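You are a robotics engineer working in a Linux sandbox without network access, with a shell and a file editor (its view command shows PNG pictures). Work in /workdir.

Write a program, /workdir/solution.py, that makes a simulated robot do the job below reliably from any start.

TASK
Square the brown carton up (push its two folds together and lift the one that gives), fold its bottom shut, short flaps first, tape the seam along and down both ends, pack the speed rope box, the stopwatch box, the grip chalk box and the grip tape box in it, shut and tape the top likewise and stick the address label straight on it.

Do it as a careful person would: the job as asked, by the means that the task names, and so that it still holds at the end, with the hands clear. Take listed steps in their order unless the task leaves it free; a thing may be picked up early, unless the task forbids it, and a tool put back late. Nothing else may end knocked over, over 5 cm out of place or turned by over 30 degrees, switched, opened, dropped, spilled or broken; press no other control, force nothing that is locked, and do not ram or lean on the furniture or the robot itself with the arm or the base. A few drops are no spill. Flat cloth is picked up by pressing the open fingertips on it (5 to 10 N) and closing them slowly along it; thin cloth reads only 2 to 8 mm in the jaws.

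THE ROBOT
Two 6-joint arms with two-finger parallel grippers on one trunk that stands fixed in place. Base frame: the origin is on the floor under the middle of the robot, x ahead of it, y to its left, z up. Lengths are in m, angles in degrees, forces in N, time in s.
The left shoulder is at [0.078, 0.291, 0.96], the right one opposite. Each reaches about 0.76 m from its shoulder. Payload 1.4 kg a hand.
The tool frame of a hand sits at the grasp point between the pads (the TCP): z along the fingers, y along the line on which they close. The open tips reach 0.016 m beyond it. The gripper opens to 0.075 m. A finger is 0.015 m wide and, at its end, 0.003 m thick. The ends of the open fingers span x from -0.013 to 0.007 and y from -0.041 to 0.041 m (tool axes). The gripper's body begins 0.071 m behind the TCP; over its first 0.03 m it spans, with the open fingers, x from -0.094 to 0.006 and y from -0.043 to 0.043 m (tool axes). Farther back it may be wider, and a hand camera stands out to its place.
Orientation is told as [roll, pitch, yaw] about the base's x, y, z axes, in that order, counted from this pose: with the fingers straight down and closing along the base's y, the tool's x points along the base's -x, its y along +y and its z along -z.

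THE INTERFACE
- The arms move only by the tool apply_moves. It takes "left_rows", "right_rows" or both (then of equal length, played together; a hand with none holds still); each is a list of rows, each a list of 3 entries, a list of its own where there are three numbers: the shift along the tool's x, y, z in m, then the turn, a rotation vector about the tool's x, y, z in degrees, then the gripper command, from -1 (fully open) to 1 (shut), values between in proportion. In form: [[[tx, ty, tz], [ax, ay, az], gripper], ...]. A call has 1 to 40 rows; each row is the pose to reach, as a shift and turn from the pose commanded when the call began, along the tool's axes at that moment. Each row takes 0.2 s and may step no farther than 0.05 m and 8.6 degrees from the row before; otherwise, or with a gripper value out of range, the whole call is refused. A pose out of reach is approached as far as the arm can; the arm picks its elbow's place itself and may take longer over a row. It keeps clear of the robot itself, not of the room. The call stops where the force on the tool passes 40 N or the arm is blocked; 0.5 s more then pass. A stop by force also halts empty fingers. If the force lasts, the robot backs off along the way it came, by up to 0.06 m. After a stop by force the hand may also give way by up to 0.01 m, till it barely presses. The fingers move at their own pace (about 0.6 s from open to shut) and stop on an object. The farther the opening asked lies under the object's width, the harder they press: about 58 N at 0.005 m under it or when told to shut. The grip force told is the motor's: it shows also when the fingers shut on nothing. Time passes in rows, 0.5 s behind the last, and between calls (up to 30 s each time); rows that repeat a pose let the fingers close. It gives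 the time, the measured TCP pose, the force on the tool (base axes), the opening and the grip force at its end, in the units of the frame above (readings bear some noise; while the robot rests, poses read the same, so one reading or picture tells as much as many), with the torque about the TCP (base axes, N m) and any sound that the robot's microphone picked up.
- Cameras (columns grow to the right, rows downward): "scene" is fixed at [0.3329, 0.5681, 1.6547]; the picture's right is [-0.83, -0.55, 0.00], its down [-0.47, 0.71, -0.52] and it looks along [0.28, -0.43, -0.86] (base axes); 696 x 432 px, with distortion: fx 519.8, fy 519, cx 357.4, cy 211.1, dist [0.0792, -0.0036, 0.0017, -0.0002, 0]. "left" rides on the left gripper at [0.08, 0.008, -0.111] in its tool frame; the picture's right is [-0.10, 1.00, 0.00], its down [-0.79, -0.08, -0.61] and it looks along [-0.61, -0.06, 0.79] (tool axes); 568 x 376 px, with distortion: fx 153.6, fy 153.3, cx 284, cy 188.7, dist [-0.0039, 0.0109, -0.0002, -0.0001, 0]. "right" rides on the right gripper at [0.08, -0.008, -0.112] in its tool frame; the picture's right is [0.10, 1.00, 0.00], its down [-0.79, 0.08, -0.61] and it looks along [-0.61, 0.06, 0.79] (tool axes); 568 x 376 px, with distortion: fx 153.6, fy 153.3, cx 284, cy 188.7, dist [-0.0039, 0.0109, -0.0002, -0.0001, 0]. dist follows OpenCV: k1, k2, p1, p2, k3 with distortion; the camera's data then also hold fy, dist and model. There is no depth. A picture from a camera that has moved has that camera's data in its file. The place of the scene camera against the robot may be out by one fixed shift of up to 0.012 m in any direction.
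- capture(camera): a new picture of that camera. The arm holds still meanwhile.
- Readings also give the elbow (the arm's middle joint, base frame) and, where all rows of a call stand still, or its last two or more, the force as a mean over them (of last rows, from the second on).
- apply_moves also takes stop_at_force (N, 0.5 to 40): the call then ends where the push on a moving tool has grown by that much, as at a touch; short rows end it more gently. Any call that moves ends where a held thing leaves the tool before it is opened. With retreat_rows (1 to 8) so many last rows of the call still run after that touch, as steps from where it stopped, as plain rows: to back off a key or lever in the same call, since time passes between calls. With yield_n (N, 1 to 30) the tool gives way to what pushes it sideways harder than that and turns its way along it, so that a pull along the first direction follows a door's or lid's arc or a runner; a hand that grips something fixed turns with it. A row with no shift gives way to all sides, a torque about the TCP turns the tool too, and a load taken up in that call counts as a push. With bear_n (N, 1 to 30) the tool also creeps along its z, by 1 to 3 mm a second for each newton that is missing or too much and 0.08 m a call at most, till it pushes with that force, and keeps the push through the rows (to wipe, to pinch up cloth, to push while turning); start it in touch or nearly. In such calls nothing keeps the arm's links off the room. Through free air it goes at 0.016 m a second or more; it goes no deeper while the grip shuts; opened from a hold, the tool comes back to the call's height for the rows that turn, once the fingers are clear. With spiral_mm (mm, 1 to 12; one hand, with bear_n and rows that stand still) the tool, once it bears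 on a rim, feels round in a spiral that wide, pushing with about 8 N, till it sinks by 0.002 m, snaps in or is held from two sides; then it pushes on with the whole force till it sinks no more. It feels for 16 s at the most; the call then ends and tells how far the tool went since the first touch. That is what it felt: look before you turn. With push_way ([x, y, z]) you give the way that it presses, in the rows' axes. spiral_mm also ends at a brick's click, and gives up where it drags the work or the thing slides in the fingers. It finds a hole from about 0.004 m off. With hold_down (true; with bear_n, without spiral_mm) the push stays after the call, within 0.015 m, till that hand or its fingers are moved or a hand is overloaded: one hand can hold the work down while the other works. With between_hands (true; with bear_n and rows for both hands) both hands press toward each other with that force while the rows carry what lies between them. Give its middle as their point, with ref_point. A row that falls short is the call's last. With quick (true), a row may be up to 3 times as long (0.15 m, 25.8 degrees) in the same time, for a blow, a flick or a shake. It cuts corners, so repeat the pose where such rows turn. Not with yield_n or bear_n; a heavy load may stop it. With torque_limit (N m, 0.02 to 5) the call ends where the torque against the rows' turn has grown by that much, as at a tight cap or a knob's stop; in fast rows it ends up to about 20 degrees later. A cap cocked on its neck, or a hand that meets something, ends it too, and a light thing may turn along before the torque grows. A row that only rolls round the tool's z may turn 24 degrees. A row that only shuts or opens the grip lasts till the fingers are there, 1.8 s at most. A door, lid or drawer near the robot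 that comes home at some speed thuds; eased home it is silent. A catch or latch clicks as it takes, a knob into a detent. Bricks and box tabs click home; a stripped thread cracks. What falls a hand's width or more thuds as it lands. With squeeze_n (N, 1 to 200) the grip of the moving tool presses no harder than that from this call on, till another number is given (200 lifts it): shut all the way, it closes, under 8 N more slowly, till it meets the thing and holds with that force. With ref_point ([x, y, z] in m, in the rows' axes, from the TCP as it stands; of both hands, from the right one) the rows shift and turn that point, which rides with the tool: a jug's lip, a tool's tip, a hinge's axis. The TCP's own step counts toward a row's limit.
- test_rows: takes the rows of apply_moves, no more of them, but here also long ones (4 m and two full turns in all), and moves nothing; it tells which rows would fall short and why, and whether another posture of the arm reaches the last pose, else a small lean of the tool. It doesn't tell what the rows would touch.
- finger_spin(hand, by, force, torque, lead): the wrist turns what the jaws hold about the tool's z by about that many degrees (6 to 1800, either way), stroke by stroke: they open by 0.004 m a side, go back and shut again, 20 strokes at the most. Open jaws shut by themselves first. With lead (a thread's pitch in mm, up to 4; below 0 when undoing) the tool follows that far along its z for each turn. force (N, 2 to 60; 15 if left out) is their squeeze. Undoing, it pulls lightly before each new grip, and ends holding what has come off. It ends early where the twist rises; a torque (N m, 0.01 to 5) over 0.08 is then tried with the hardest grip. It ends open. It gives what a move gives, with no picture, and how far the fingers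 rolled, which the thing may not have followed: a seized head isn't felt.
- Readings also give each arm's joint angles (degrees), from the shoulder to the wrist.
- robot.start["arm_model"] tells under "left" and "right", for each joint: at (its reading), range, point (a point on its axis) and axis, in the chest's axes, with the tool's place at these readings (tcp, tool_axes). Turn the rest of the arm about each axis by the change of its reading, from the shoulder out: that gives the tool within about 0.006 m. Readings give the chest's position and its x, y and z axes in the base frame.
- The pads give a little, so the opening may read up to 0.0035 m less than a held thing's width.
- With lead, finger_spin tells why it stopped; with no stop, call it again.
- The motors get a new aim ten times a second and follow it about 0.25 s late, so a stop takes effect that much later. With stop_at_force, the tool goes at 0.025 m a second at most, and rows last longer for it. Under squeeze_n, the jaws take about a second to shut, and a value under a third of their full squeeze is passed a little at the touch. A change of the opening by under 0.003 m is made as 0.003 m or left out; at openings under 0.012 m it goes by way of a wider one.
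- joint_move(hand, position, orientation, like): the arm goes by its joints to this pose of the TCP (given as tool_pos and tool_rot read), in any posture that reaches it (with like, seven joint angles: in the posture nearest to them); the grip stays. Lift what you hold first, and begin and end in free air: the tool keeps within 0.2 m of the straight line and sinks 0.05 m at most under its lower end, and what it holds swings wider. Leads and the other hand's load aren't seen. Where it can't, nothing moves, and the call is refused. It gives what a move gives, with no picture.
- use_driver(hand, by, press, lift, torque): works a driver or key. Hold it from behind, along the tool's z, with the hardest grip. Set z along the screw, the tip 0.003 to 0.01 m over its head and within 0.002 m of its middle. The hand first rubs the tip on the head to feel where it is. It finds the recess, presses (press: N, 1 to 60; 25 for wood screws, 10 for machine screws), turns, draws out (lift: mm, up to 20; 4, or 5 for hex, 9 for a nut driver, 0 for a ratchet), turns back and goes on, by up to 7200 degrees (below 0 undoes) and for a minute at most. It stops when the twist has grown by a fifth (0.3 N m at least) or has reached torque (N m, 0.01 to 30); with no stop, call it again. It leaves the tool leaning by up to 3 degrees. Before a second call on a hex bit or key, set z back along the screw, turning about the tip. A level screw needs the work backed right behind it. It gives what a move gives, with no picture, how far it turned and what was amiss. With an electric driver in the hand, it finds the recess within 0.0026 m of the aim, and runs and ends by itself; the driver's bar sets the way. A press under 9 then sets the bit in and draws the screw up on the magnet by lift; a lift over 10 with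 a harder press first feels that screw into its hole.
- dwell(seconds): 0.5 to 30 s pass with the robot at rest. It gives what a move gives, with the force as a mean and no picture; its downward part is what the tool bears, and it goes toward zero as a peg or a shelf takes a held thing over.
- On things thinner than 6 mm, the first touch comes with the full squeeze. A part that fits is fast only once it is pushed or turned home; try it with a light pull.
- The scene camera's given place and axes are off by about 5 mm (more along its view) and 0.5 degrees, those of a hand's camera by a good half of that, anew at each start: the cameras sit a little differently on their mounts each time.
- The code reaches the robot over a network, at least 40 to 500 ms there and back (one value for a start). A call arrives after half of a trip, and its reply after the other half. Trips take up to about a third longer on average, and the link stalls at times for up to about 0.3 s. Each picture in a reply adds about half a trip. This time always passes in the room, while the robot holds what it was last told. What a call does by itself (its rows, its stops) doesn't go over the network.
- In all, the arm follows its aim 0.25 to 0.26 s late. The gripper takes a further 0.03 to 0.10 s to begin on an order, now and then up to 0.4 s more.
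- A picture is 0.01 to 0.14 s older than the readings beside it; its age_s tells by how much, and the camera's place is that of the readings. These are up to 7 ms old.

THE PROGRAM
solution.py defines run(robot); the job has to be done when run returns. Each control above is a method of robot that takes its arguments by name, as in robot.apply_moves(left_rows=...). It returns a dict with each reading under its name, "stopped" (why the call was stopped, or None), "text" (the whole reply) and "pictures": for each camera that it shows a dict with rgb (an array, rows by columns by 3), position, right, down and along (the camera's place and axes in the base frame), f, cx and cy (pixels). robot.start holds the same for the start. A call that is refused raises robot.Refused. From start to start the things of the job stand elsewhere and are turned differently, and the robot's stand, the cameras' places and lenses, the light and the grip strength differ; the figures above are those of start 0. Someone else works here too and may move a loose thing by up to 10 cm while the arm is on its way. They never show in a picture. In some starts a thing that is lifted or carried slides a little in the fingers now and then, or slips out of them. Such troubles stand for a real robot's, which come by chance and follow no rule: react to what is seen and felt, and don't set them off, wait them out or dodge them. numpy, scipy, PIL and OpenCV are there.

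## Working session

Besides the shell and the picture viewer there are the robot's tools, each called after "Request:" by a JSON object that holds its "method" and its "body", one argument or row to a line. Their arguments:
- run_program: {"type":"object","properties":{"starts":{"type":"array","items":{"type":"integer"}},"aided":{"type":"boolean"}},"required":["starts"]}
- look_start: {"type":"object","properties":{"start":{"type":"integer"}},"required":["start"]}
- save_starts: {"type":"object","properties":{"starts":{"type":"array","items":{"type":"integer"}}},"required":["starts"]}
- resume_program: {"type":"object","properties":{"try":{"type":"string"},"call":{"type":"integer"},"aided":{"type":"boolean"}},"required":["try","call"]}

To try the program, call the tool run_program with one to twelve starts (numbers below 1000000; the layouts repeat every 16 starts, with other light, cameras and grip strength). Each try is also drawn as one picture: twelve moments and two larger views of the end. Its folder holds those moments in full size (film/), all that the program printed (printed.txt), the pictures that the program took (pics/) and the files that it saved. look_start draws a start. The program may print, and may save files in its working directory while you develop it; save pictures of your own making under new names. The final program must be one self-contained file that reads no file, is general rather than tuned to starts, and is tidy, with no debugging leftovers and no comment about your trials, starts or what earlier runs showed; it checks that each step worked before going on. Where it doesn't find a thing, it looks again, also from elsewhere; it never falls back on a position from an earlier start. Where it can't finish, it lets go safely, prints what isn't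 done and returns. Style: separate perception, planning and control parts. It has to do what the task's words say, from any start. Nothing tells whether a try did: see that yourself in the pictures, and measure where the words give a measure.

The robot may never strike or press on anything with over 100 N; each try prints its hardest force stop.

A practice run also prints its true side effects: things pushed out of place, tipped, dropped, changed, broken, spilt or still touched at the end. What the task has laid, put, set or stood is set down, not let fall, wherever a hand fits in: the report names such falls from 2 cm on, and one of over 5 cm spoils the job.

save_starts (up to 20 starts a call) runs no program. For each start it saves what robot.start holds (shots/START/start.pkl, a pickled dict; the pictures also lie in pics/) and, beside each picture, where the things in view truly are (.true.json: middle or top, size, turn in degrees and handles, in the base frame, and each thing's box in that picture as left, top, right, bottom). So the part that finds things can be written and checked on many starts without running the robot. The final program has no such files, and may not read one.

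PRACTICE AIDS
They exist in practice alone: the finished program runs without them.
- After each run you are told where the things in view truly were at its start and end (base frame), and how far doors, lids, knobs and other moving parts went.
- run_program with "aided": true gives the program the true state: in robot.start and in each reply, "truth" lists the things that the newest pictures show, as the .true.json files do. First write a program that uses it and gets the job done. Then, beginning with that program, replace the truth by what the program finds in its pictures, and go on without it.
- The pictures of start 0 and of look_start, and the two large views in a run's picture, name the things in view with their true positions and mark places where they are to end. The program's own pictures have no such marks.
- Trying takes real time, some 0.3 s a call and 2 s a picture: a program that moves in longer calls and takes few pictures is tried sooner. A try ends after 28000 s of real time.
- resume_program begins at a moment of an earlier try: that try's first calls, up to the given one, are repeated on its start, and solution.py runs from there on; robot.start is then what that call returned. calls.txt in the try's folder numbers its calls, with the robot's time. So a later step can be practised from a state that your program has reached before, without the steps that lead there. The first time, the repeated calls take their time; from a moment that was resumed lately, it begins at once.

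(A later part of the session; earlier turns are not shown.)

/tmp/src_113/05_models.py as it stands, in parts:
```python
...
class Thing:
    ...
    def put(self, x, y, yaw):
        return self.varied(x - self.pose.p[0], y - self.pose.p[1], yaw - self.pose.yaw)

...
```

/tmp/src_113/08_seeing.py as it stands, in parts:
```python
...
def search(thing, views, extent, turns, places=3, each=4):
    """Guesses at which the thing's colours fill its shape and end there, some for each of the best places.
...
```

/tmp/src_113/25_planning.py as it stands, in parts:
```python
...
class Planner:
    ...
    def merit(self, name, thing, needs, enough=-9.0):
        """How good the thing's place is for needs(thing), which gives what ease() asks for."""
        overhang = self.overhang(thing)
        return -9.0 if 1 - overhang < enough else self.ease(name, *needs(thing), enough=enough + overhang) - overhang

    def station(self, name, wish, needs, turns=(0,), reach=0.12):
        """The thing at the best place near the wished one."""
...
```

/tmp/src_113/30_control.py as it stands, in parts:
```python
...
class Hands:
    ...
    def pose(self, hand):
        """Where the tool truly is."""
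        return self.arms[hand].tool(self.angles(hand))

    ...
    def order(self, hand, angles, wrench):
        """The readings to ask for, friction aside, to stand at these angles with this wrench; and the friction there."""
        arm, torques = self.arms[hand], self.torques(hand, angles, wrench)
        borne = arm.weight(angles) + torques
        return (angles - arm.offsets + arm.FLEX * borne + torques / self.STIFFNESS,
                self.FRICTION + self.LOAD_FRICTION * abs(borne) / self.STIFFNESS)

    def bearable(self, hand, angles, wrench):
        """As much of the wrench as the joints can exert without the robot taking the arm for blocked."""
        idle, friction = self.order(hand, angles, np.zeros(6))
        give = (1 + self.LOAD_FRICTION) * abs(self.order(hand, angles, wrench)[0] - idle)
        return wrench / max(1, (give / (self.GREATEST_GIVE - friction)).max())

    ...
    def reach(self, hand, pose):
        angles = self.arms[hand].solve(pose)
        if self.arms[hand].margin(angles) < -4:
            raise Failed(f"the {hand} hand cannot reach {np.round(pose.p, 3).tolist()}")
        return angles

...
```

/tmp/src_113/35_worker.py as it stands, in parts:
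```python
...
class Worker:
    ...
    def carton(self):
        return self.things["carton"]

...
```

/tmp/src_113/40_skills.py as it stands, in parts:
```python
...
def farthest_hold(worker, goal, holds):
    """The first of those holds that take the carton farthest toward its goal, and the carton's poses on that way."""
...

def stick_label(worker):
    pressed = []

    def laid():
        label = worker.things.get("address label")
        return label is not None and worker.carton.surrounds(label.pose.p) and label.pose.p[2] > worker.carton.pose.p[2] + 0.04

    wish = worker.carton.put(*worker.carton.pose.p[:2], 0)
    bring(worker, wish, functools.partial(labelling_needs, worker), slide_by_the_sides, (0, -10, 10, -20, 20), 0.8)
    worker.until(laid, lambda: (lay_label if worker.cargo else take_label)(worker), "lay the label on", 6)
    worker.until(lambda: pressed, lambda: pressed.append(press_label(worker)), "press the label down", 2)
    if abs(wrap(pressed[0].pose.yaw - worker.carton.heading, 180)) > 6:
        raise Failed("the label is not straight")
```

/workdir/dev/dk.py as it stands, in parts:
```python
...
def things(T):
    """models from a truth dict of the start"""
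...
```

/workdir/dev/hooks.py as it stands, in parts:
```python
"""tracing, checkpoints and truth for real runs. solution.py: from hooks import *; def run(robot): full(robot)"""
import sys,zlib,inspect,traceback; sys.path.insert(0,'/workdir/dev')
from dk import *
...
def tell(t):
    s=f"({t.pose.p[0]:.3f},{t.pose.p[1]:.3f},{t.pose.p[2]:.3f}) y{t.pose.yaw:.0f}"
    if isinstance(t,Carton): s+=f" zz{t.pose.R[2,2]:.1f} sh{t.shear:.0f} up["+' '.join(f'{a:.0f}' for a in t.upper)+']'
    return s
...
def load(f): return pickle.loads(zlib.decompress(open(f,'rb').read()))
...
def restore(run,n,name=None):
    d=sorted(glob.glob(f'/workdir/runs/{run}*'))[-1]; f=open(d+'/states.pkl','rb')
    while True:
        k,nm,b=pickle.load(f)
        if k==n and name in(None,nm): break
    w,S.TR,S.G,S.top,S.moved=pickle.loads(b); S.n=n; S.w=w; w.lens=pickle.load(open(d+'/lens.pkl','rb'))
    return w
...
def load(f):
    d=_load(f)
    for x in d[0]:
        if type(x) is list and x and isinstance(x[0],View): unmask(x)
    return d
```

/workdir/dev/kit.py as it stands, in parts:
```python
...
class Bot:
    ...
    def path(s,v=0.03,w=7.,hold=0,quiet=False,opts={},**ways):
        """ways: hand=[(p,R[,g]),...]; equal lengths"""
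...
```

View /workdir/runs/113_start77/film.png

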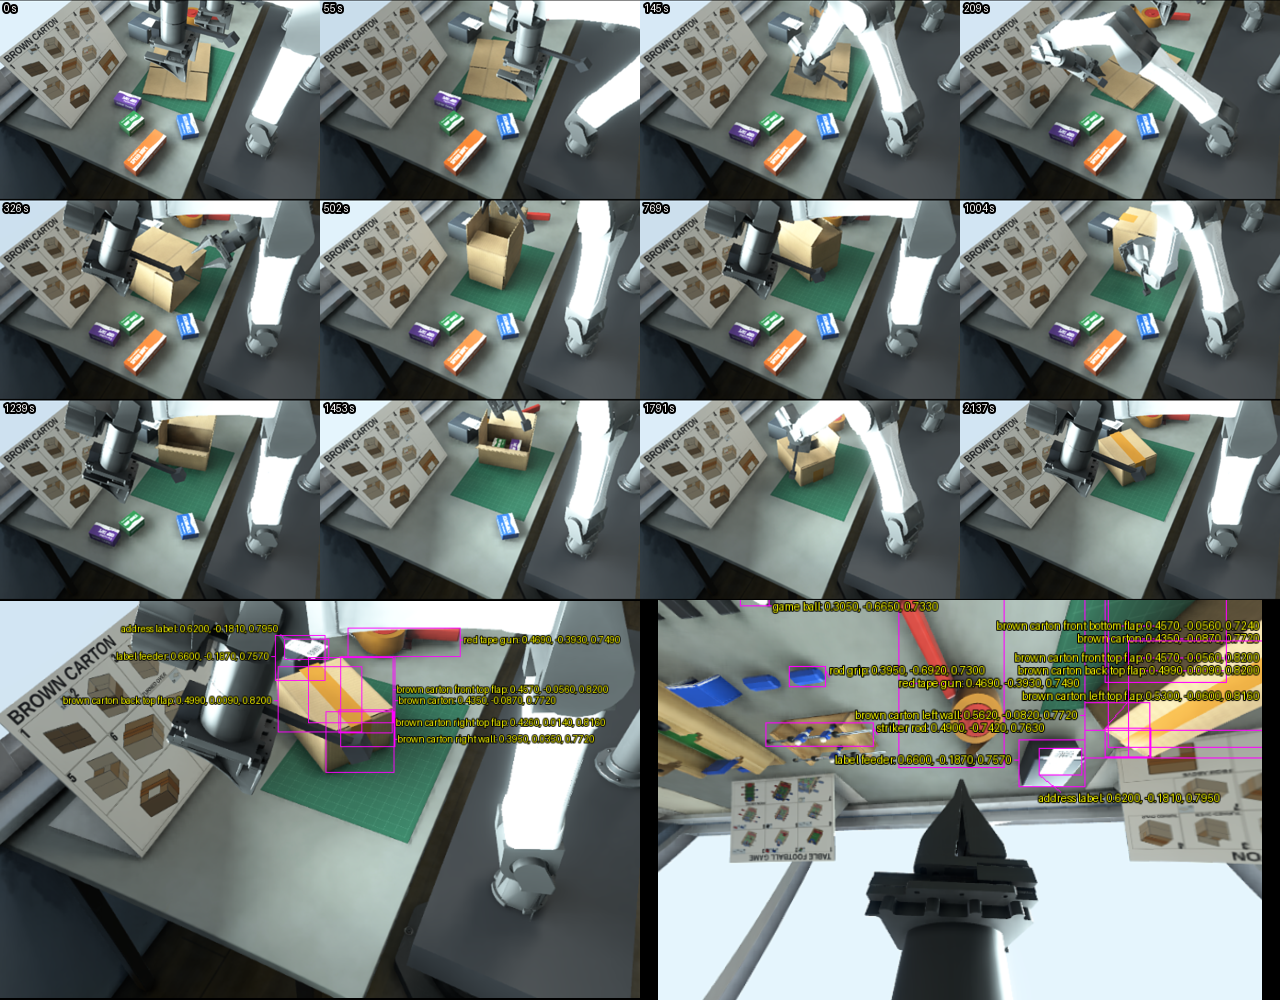

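```bash
cd /workdir/dev; export OMP_NUM_THREADS=1 OPENBLAS_NUM_THREADS=1; cat > /tmp/b77.py <<'E'
import sys; sys.path.insert(0,'/workdir/dev')
from hooks import *
import os; os.chdir('/tmp')
def show(w,tag):
    wish = w.carton.put(*w.carton.pose.p[:2], 0); needs=functools.partial(sol.labelling_needs,w)
    goal=w.planner.station('carton',wish,needs,(0,-10,10,-20,20))
    hold,poses=sol.farthest_hold(w,goal,sol.SLIDING_HOLDS); H=w.hands
    print(tag,tell(w.carton)[:28],'->',tell(goal)[:28],hold.keywords,len(poses),'merit',round(w.planner.merit('carton',w.carton,needs),2),round(w.planner.merit('carton',goal,needs),2))
    for h,way in hold(w.carton,1,0).items():
        q=H.reach(h,way.pose); wr=np.r_[way.push,np.cross(way.pose.R@way.at,way.push)]; H.load[h]=None
        b=H.bearable(h,q,wr); o,fr=H.order(h,q,b); i=H.order(h,q,np.zeros(6))[0]
        print('   ',h,np.round(q),'give',np.round(o-i,1),'fric',np.round(fr,1),'F',round(np.linalg.norm(b[:3]),1))
for run in sorted(glob.glob('/workdir/runs/11[12]*/trace.txt'))+glob.glob('/workdir/runs/106_start29/trace.txt'):
    m=re.search(r'(\d+) \d+s stick_label',open(run).read())
    if not m: continue
    r=run.split('/')[-2]; w=restore(r,int(m[1]),'stick_label')
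    if r[-2:] in('45','29','40','53','58'): show(w,r)
    if r=='111_start45':
        w.things['carton']=w.carton.put(0.478,-0.025,-35); show(w,'77')
E
python /tmp/b77.py; grep -h 'blocked' ../runs/1[01]*/trace.txt | grep -v PRINT | grep FAILED | cut -c1-150
```

```text
111_start40 (0.499,-0.011,0.772) y-29 zz -> (0.454,0.064,0.772) y-0 zz1. {'turn': 0, 'pitch': -45} 5 merit -1.09 0.97
    left [ 14.  53.  88.   4.  46. -15.] give [ 3.   0.3  0.5  2.4 -7.4  1.7] fric [0.9 1.6 0.8 1.1 2.1 1. ] F 7.5
    right [ 30.  33. 136. -41. 102.  39.] give [ 1.4 -0.9 -2.  -7.4 -4.9  1.7] fric [0.7 1.4 1.  3.  1.4 1. ] F 7.5
111_start45 (0.482,-0.028,0.772) y-30 zz -> (0.452,0.032,0.772) y0 zz1.0 {'turn': 0, 'pitch': -45} 6 merit -1.02 1.0
    left [ 17.  52.  90.   2.  47. -13.] give [ 3.   0.2  0.5  2.2 -7.4  1.7] fric [0.9 1.6 0.8 1.1 2.1 1. ] F 7.5
    right [ 31.  30. 142. -45. 104.  40.] give [ 1.3 -0.9 -2.1 -7.6 -4.8  1.7] fric [0.7 1.3 1.  3.  1.4 1. ] F 7.5
77 (0.478,-0.025,0.772) y-35 zz -> (0.448,0.035,0.772) y-0 zz1. {'turn': 0, 'pitch': -45} 6 merit -0.99 1.0
    left [ 16.  55.  84.   9.  44. -19.] give [ 3.   0.3  0.6  3.  -7.3  1.7] fric [0.9 1.6 0.8 0.9 2.1 1. ] F 7.5
    right [ 35.  30. 142. -43. 111.  45.] give [ 1.  -1.  -2.2 -8.2 -4.3  1.7] fric [0.6 1.3 1.  3.1 1.3 1. ] F 7.5
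112_start53 (0.479,-0.077,0.772) y-42 zz -> (0.464,0.028,0.772) y-0 zz1. {'turn': 0, 'pitch': -45} 7 merit -1.42 1.0
    left [ 21.  63.  66.  20.  43. -21.] give [ 3.2  0.4  0.6  3.3 -7.2  1.7] fric [1.  1.8 0.8 0.9 2.1 1. ] F 7.5
    right [ 30.  27. 148. -45. 112.  47.] give [ 0.9 -1.  -2.3 -8.3 -4.1  1.7] fric [0.6 1.2 1.  3.1 1.2 1. ] F 7.5
112_start58 (0.496,-0.067,0.772) y-35 zz -> (0.436,-0.037,0.772) y-0 zz1 {'turn': 0, 'pitch': -45} 6 merit -0.86 1.0
    left [ 20.  60.  74.  11.  46. -15.] give [ 3.2  0.3  0.5  2.4 -7.4  1.7] fric [1.  1.7 0.8 1.1 2.1 1. ] F 7.5
    right [ 26.  30. 144. -45. 104.  40.] give [ 1.2 -0.9 -2.1 -7.6 -4.8  1.7] fric [0.7 1.3 1.  3.  1.4 1. ] F 7.5
  605 FAILED in press_top_short_flaps: stopped in row 4 (left hand): the arm was blocked (hand on something outside); the commanded pose is now the me
  627 FAILED in press_top_short_flaps: stopped in row 4 (left hand): the arm was blocked (hand on something outside); the commanded pose is now the me
  824 FAILED in slide_by_the_sides: stopped in row 15 (right hand): the arm was blocked; the commanded pose is now the measured one
  85 FAILED in break_open: stopped in row 12 (left hand): the arm was blocked; the commanded pose is now the measured one
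  711 FAILED in slide_by_the_sides: stopped in row 11 (right hand): the arm was blocked (hand on something outside); the commanded pose is now the mea
  731 FAILED in slide_by_the_sides: stopped in row 11 (right hand): the arm was blocked; the commanded pose is now the measured one
  732 FAILED in slide_by_the_sides: stopped in row 10 (right hand): the arm was blocked; the commanded pose is now the measured one
  792 FAILED in slide_by_the_sides: stopped in row 11 (right hand): the arm was blocked (hand on something outside); the commanded pose is now the mea
  805 FAILED in slide_by_the_sides: stopped in row 12 (right hand): the arm was blocked; the commanded pose is now the measured one
  805 FAILED in slide_by_the_sides: stopped in row 11 (right hand): the arm was blocked (hand on something outside); the commanded pose is now the mea
  817 FAILED in slide_by_the_sides: stopped in row 11 (right hand): the arm was blocked (hand on something outside); the commanded pose is now the mea
  829 FAILED in slide_by_the_sides: stopped in row 11 (right hand): the arm was blocked (hand on something outside); the commanded pose is now the mea
  841 FAILED in slide_by_the_sides: stopped in row 11 (right hand): the arm was blocked (hand on something outside); the commanded pose is now the mea
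  853 FAILED in slide_by_the_sides: stopped in row 11 (right hand): the arm was blocked (hand on something outside); the commanded pose is now the mea
  758 FAILED in slide_by_the_sides: stopped in row 11 (right hand): the arm was blocked (hand on something outside); the commanded pose is now the mea
```

```bash
cd /workdir; cat runs/113_start77/pics/893_right.json | head -c 900; echo; grep -h -A9 'stick_label' runs/111_start45/trace.txt | cut -c1-150; grep -h 'take_by_the_sides' runs/111_start45/moves.txt runs/111_start40/moves.txt runs/112_start58/moves.txt | cut -c1-130 | awk 'NR%1==0' | tail -14
```

```text
{"position": [0.2487, -0.0733, 0.8608], "right": [0.099, 0.9229, 0.372], "down": [-0.0531, -0.3684, 0.9281], "along": [0.9937, -0.1116, 0.0126], "f": 153.6, "cx": 284.0, "cy": 188.7, "fy": 153.3, "dist": [-0.0039, 0.0109, -0.0002, -0.0001, 0], "model": "radial", "age_s": 0.101}
799 1975s stick_label
 799 1975s slide_by_the_sides (0.452,0.032,0.772) y0 zz1.0 sh91 up[90 90 90 90]
   !! 803 apply_moves stopped in row 11 (right hand): the arm was blocked (hand on something outside); the commanded pose is now the measured one ['st
  805 FAILED in slide_by_the_sides: stopped in row 11 (right hand): the arm was blocked (hand on something outside); the commanded pose is now the mea
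   PRINT While trying to move the carton: stopped in row 11 (right hand): the arm was blocked (hand on something outside); the commanded pose is now t
 805 1990s recover
    ~811 carton 2v (0.481,-0.029,0.772) y-31 zz1.0 sh92 up[90 90 90 90] sup0.63 ERR -0,2,-0 y-0.5 t0 sh0 up[0 -0 0 -0] 0.7s 
 811 1998s slide_by_the_sides (0.452,0.032,0.772) y0 zz1.0 sh91 up[90 90 90 90]
   !! 815 apply_moves stopped in row 11 (right hand): the arm was blocked (hand on something outside); the commanded pose is now the measured one ['st
  817 FAILED in slide_by_the_sides: stopped in row 11 (right hand): the arm was blocked (hand on something outside); the commanded pose is now the mea
--
 859 FAILED in stick_label: could not move the carton
   PRINT STOPPED could not move the carton
351 868s take_by_the_sides:109 l lag[-2  1  0] F[ 0  0 -1] w0.5 r lag[-1 -1 -1] F[0 0 0] w0.0 | [0.436, -0.143, 0.846] y-28 t90 bb
352 870s take_by_the_sides:110 l lag[4 4 5] F[-4 -5  1] w0.0 r lag[ 0 -3 -2] F[ 4  6 -1] w0.0 | [0.435, -0.144, 0.847] y-28 t90 bb
359 886s take_by_the_sides:108 l lag[-2  2 -3] F[-2  2  1] w0.5 | [0.443, -0.156, 0.846] y0 t90 bbf=90 bw=90 fbf=90 lbf=90 lw=90
360 890s take_by_the_sides:108 r lag[-1  1 -1] F[-1  0  0] w0.0 | [0.443, -0.156, 0.846] y0 t90 bbf=90 bw=90 fbf=90 lbf=90 lw=90
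361 892s take_by_the_sides:109 l lag[ 0  1 -2] F[ 1 -1 -1] w0.5 r lag[ 0 -1  1] F[-1 -1  1] w0.0 | [0.443, -0.156, 0.846] y0 t90 b
362 895s take_by_the_sides:110 l lag[ 2  1 -2] F[  2 -10  -1] w0.0 r lag[ 2 -1  0] F[1 9 0] w0.0 | [0.444, -0.156, 0.846] y-1 t90 
368 911s take_by_the_sides:108 l lag[-1  0 -3] F[ 1 -1 -1] w0.5 | [0.452, -0.155, 0.825] y88 t90 bbf=90 bw=90 fbf=90 lbf=90 lw=90
369 916s take_by_the_sides:108 r lag[-2  1 -1] F[-1  0  0] w0.0 | [0.452, -0.155, 0.825] y88 t90 bbf=90 bw=90 fbf=90 lbf=90 lw=90
370 918s take_by_the_sides:109 l lag[ 0  0 -2] F[ 1 -1 -1] w0.5 r lag[0 1 0] F[ 0  1 -1] w0.0 | [0.452, -0.155, 0.825] y88 t90 bbf
371 920s take_by_the_sides:110 l lag[ 1  1 -2] F[  1 -10  -1] w0.0 r lag[ 1 -2 -1] F[ 1  9 -1] w0.0 | [0.452, -0.153, 0.826] y78 t
759 1905s take_by_the_sides:108 l lag[-1 -3  9] F[-1  0  0] w0.0 | [0.442, -0.139, 0.772] y143 t90 btf=90 ftf=90 ltf=90 lw=90 rtf=
760 1910s take_by_the_sides:108 r lag[-2 -2  0] F[-3 -1  2] w0.0 | [0.442, -0.139, 0.772] y143 t90 btf=90 ftf=90 ltf=90 lw=90 rtf=
761 1912s take_by_the_sides:109 l lag[0 1 2] F[0 1 0] w0.0 r lag[ 0 -1  1] F[0 0 0] w0.0 | [0.442, -0.139, 0.772] y143 t90 btf=90 
762 1915s take_by_the_sides:110 l lag[ 6  3 10] F[-5 -4  2] w0.0 r lag[ 0 -3  1] F[3 5 1] w0.0 | [0.442, -0.139, 0.772] y143 t90 b
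```

```bash
cd /workdir; ls; ls dev dev/src
```

```text
dev
pics
runs
shots
solution.py
start0
v
dev:
__pycache__
an1.py
an10.py
an11.py
an12.py
an13.py
an14.py
an15.py
an16.py
an17.py
an18.py
an19.py
an2.py
an20.py
an21.py
an22.py
an23.py
an24.py
an25.py
an26.py
an27.py
an28.py
an29.py
an3.py
an30.py
an31.py
an32.py
an4.py
an5.py
an6.py
an7.py
an8.py
an9.py
an_bo.py
an_m.py
an_rt.py
b1.py
b10.py
b11.py
b12.py
b13.py
b14.py
b15.py
b16.py
b2.py
b3.py
b4.py
b5.py
b6.py
b7.py
b8.py
b9.py
build.py
c1.py
c2.py
cal
cb.py
de.py
dk.py
dk_old.py
dr.py
e1.py
e2.py
e20.py
e21.py
e22.py
e23.py
e3.py
e4.py
e5.py
ed.py
errs.py
f1.py
f2.py
f3.py
f4.py
f5.py
f6.py
f7.py
f8.py
f9.py
fl.py
g1.py
g2.py
g3.py
g4.py
g5.py
g6.py
g7.py
g8.py
h1.py
hist.py
hooks.py
ib.py
ih.py
ih2.py
kin0.py
kit.py
lk.py
lk2.py
m.sh
m1.out
m2.out
mock.out
mock.py
mp.py
mp2.py
p.sh
pb.py
probeS.pkl
px.py
px2.py
q.py
q2.py
r.sh
set1.txt
sh.py
src
src_old
states.pkl
sv.py
t.py
tr.sh
trace.txt
vs.py
why.py
wrap.py
x.py

dev/src:
00_geometry.py
05_models.py
08_seeing.py
10_calibration.py
12_tracking.py
20_gestures.py
25_planning.py
30_control.py
35_worker.py
40_skills.py
60_job.py
```

```bash
cd /workdir; sed -n 1,260p dev/src/40_skills*
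```

```text
# =====================================================================================
# The job: moving the carton about
# =====================================================================================

UPSIDE_DOWN = MAT + 0.124
SHUT_FLAPS = dict.fromkeys(range(4), 90)
ASIDE = 0.061
SEALING_TURNS = 0, -5, 5, -10, 10


def mat_front(worker):
    return worker.things["mat"].pose.p[0] - MAT_SIZE[0] / 2


def mat_right(worker):
    return worker.things["mat"].pose.p[1] - MAT_SIZE[1] / 2


def bring(worker, wish, needs, move, turns=(0,), content=0.8):
    """Moves the carton, by move(worker, goal), until it stands about as well for needs(carton) as it can."""
    planner = worker.planner
    if planner.merit("carton", worker.carton, needs) > content:
        return
    goal = planner.station("carton", wish, needs, turns)
    best = planner.merit("carton", goal, needs)

    def there():
        distance, angle = worker.carton.pose.gap(goal.pose)
        close, near = distance < 0.012 and angle < 3, distance < 0.03 and angle < 7
        return close or near and planner.merit("carton", worker.carton, needs) > best - 0.25

    try:
        worker.until(there, lambda: move(worker, goal), "move the carton", 5)
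    except Failed:
        if planner.merit("carton", worker.carton, needs) < min(0, best - 0.5):
            raise


def glide_poses(worker, goal):
    """The carton's poses, closely spaced, on a free way to its goal."""
    path = [worker.carton.pose] + worker.planner.glide("carton", worker.carton, goal)
    return [a.blend(b, t) for a, b in zip(path, path[1:]) for t in np.linspace(0, 1, 2 + int(a.gap(b)[1] / 6))[1:]]


def drag_flat(worker, goal):
    """Slides the flat carton under two fingertips, through 30 degrees at the most."""
    hands, start = worker.hands, worker.carton.pose
    poses = [pose for pose in glide_poses(worker, goal) if start.gap(pose)[1] < 31]
    across = rz(wrap(start.yaw - poses[-1].yaw) / 2) @ Y
    spots = {hand: start.local(start.p + 0.003 * Z - 0.085 * side * across) for hand, side in SIDE.items()}

    def pressing(pose, before=None):
        pulls = {hand: pose.at(spot) - (before or pose).at(spot) for hand, spot in spots.items()}
        return {hand: fingertip_on(hand, pose.at(spots[hand]), 2.2 * pull / (np.linalg.norm(pull) + 0.001) - 4 * Z)
                for hand, pull in pulls.items()}

    worker.go(**shifted(pressing(start), 0.09 * Z))
    worker.confirm("carton", *HANDS)
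    hands.together(shifted(pressing(start), 0.01 * Z), pressing(start), speed=0.06, rest=2)
    for before, pose in zip([start] + poses, poses):
        hands.together(pressing(before.blend(pose, 0.1), before), pressing(pose, before), speed=0.05, rest=0)
    hands.together(pressing(poses[-1]), shifted(pressing(poses[-1]), FREE), shifted(pressing(poses[-1]), 0.09 * Z), speed=0.08)
    worker.look("carton", worker.carton.but(pose=poses[-1]), worker.carton)


def farthest_hold(worker, goal, holds):
    """The first of those holds that take the carton farthest toward its goal, and the carton's poses on that way."""
    arms, carton, path = worker.hands.arms, worker.carton, glide_poses(worker, goal)

    def within_reach(hold):
        def reached(pose):
            ways = hold(carton.but(pose=pose))
            return all(arms[hand].reaches(way.pose + rise * Z) > -3 for hand, way in ways.items() for rise in (0, 0.01))
        return list(itertools.takewhile(reached, [carton.pose] + path))[1:]

    hold = max(holds, key=lambda hold: len(within_reach(hold)))
    if not within_reach(hold):
        raise Failed("the carton is out of reach")
    return hold, within_reach(hold)


def tow(worker, goal, holds, weight):
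    """Draws the open carton by a flap, and takes some of its weight off the mat."""
    hands, carton = worker.hands, worker.carton
    hold, poses = farthest_hold(worker, goal, holds)
    (hand, way), = hold(carton).items()
    if hand not in worker.pinching:
        worker.pinch(hand, way.pose, 0.06 * Z, squeeze=50 if weight > Carton.WEIGHT else 30)
    worker.park(OTHER[hand])
    grasp, lift = carton.pose.inverse() @ hands.target(hand), 0.004 * Z * (weight > 0)
    hands.load[hand] = weight, grasp.local(FREE) * (weight <= Carton.WEIGHT)
    hands.move(hand, *[Way(pose @ grasp + lift, push=FREE) for pose in [carton.pose] + poses], speed=0.05, spin=20)
    hands.load[hand] = None
    hands.move(hand, poses[-1] @ grasp, rest=2)
    worker.things["carton"] = carton.but(pose=poses[-1])
    worker.unpinch(hand, 0.06 * Z)
    worker.look("carton", worker.carton, carton)


def tow_upright(worker, goal):
    tow(worker, goal, TOWING_HOLDS, 2 if worker.packed else Carton.WEIGHT)


def take_by_the_sides(worker, hold):
    """Brings both fingertips to the walls; hold(share of the force, gap) gives their waypoints."""
    hands = worker.hands
    worker.go(**shifted(hold(0, 0.04), 0.05 * Z))
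    hands.together(hold(0, 0.015), speed=0.08)
    hands.together(hold(0, 0), hold(1, 0), speed=0.04, rest=2)


def leave_the_sides(worker, hold):
    worker.hands.load.update(left=None, right=None)
    worker.hands.together(hold(1, 0), hold(0.55, 0), hold(0, 0), shifted(hold(0, 0.03), FREE), speed=0.035)
    worker.hands.together(shifted(hold(0, 0.05), 0.06 * Z))


def slide_by_the_sides(worker, goal):
    """Shifts the shut carton between two fingertips."""
    carton = worker.carton
    hold, poses = farthest_hold(worker, goal, SLIDING_HOLDS)
    weight = carton.WEIGHT + sum(box.WEIGHT for box in worker.packed.values())
    take_by_the_sides(worker, functools.partial(hold, carton))
    worker.hands.load.update(left=(weight / 2, TIP), right=(weight / 2, TIP))
    worker.hands.together(*[hold(carton.but(pose=pose + 0.005 * Z), 1, 0) for pose in [carton.pose] + poses], speed=0.05, spin=20)
    worker.things["carton"] = carton.but(pose=poses[-1])
    leave_the_sides(worker, functools.partial(hold, worker.carton))
    worker.look("carton", worker.carton, carton)


# =====================================================================================
# The job: moving the boxes about
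# =====================================================================================

def box_at(worker, name, x, y, yaw):
    box = worker.things[name]
    return box.but(pose=Pose((x, y, MAT + box.size[2] / 2), rz(yaw)))


def drag_box(worker, name, spot):
    """Draws a box that cannot be gripped where it lies toward a spot, with a fingertip on its top. One on its end lies down."""
    hands, box, plan = worker.hands, worker.things[name], worker.planner.drag(name, spot)
    if not plan:
        raise Failed(f"the {name} is out of reach")
    hand, touch, goal = plan
    back, shift = 0.04 * Z - 0.04 * (box.pose @ touch).R[:, 2], goal.pose.p - box.pose.p
    worker.go(**{hand: Way(box.pose @ touch, SHUT) + back})
    touch = Way(worker.confirm(name, hand).pose @ touch, SHUT)
    hands.move(hand, touch + 0.01 * Z, touch.pushing(-4 * Z), speed=0.05, rest=2)
    hands.move(hand, Way(push=2.5 * unit(shift) - 4 * Z), touch.pose + shift, Way(push=FREE), speed=0.03)
    hands.move(hand, touch + (shift + 0.015 * Z), touch + (shift + back))
    worker.look(name, goal, box, hands=[hand])


def ferry(worker, name, spot):
    """Moves a box to this spot if one grasp will do for it, and else nearer."""
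    planner, box = worker.planner, worker.things[name]
    holds = planner.box_holds(name)
    if not holds or box.stands_on_end():
        return drag_box(worker, name, spot)

    def needs(hand, grasp):
        return lambda there: ([there], [{hand: Way(there.pose @ grasp.pose, grasp.jaws)}])

    def nearer(hand):
        grasp = next(grasp for _, holder, grasp in holds if holder == hand)
        x, y, _ = box.pose.blend(spot.pose, min(1, 0.24 / (box.pose.gap(spot.pose)[0] + 0.001))).p
        return hand, grasp, planner.station(name, box_at(worker, name, x, y, box.pose.yaw), needs(hand, grasp),
                                            (0, -20, 20, -40, 40), 0.18)

    for _, hand, grasp in holds:
        goal = max((spot, spot.varied(0, 0, 180)), key=lambda there: planner.merit(name, there, needs(hand, grasp)))
        if abs(grasp.pose.R[1, 1]) > 0.999 and planner.merit(name, goal, needs(hand, grasp)) > 0.4:
            break
    else:
        hand, grasp, goal = min(map(nearer, sorted({hand for _, hand, _ in holds})),
                                key=lambda move: move[2].pose.gap(spot.pose)[0])
    worker.pick(hand, name, grasp, box.size[1], box.squeeze)
    worker.carry(hand, goal, grasp.jaws)
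    worker.look(name, hands=[hand], views=[worker.picture(hand)])


def shift_box(worker, name, spot, will_do, tries):
    """Ferries a box toward spot() until will_do(box)."""
    def done():
        box = worker.things[name]
        return name in worker.packed or box and not box.stands_on_end() and will_do(box)

    worker.until(done, lambda: worker.put_back(*worker.cargo) if worker.cargo else ferry(worker, name, spot()),
                 f"move the {name}", tries)


def make_room(worker, wish, needs, turns):
    """Moves boxes to the left if they keep the carton from a good place, or would be hard to reach behind it."""
    planner, middle = worker.planner, worker.things["mat"].pose.p[1]

    def at_hand(box):
        return box.pose.p[1] > middle and (box.pose.p[1] > 0.05 or any(hold[1] == "left" for hold in planner.box_holds(box.name)))

    behind = [name for name in Box.KINDS if not at_hand(worker.things[name])]
    for names in [behind] + [behind + [name] for name in Box.KINDS if name not in behind] + [list(Box.KINDS)]:
        place = planner.without(*names).station("carton", wish, needs, turns)
        if planner.without(*names).merit("carton", place, needs) > 0.65:
            break
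    room = planner.room_for(*needs(place))

    def aside(box):
        return [box], [{"left": Way(box.pose @ box_grasp(box, 0, 0.02, 0), WIDE, loose=True)}], room + (0, 0, 0, 0.01)

    def spot(name):
        x, y, _ = worker.things[name].pose.p
        wish = box_at(worker, name, np.clip(x, 0.36, 0.52), max(y + 0.08, middle + 0.3), 0)
        return planner.station(name, wish, aside, (0, 30, -30, 60, -60, 90), 0.18)

    def will_do(box):
        return at_hand(box) and clearance(room, Blocks(box.hull())) > 0.01

    for name in names:
        with contextlib.suppress(Failed):
            shift_box(worker, name, functools.partial(spot, name), will_do, 5)
        if worker.cargo:
            worker.put_back(*worker.cargo)


# =====================================================================================
# The job: squaring the carton up and standing it on its head
# =====================================================================================

def squaring_needs(carton):
    tube = carton.sheared(80, 3)
    first, second = Squaring(carton), Squaring(tube)
    alone = [{"right": second.overbending(135)}, {"right": Erecting(tube, tube).approach()[0]}]
    return [carton, carton.sheared(130, 3)], [first.around(True), first.raising(75), second.raising(95), *alone]


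def take_by_the_folds(worker):
    hands = worker.hands
    worker.go(**shifted(Squaring(worker.carton).around(), 0.12 * Z))
    carton = worker.confirm("carton", *HANDS)
    squaring = Squaring(carton)
    hands.together(shifted(squaring.around(), 0.015 * Z))
    hands.settle(*HANDS)
    hands.together(shifted(squaring.around(), -0.002 * Z), squaring.around(pressed=True), speed=0.03, rest=2)
    squaring = Squaring(carton.but(pose=carton.pose - (0.007 + hands.lag("left") @ squaring.along) * squaring.along))
    hands.move("right", Way(push=-Z), squaring.fold(squaring.start, -Z), speed=0.03, rest=2)
    return squaring


def lead_fold(hands, squaring, start, goal, force=4.0, rest=1):
    shears = np.linspace(start, goal, 2 + int(abs(goal - start) / 4))[1:]
    hands.together(*[squaring.raising(shear, force) for shear in shears], speed=0.04, rest=rest)
    if np.linalg.norm(hands.lag("right")) > 0.028:
        raise Failed("the fingers slipped off the folds")


def leave_the_fold(hands, squaring, start, goal):
    hands.move("right", *[squaring.fold(shear, gap=0.003) for shear in np.linspace(start, goal, 10)[1:]], speed=0.04)
    hands.move("right", Way(hands.target("right"), 0.045) + (0.02 * squaring.along + 0.03 * Z))
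```

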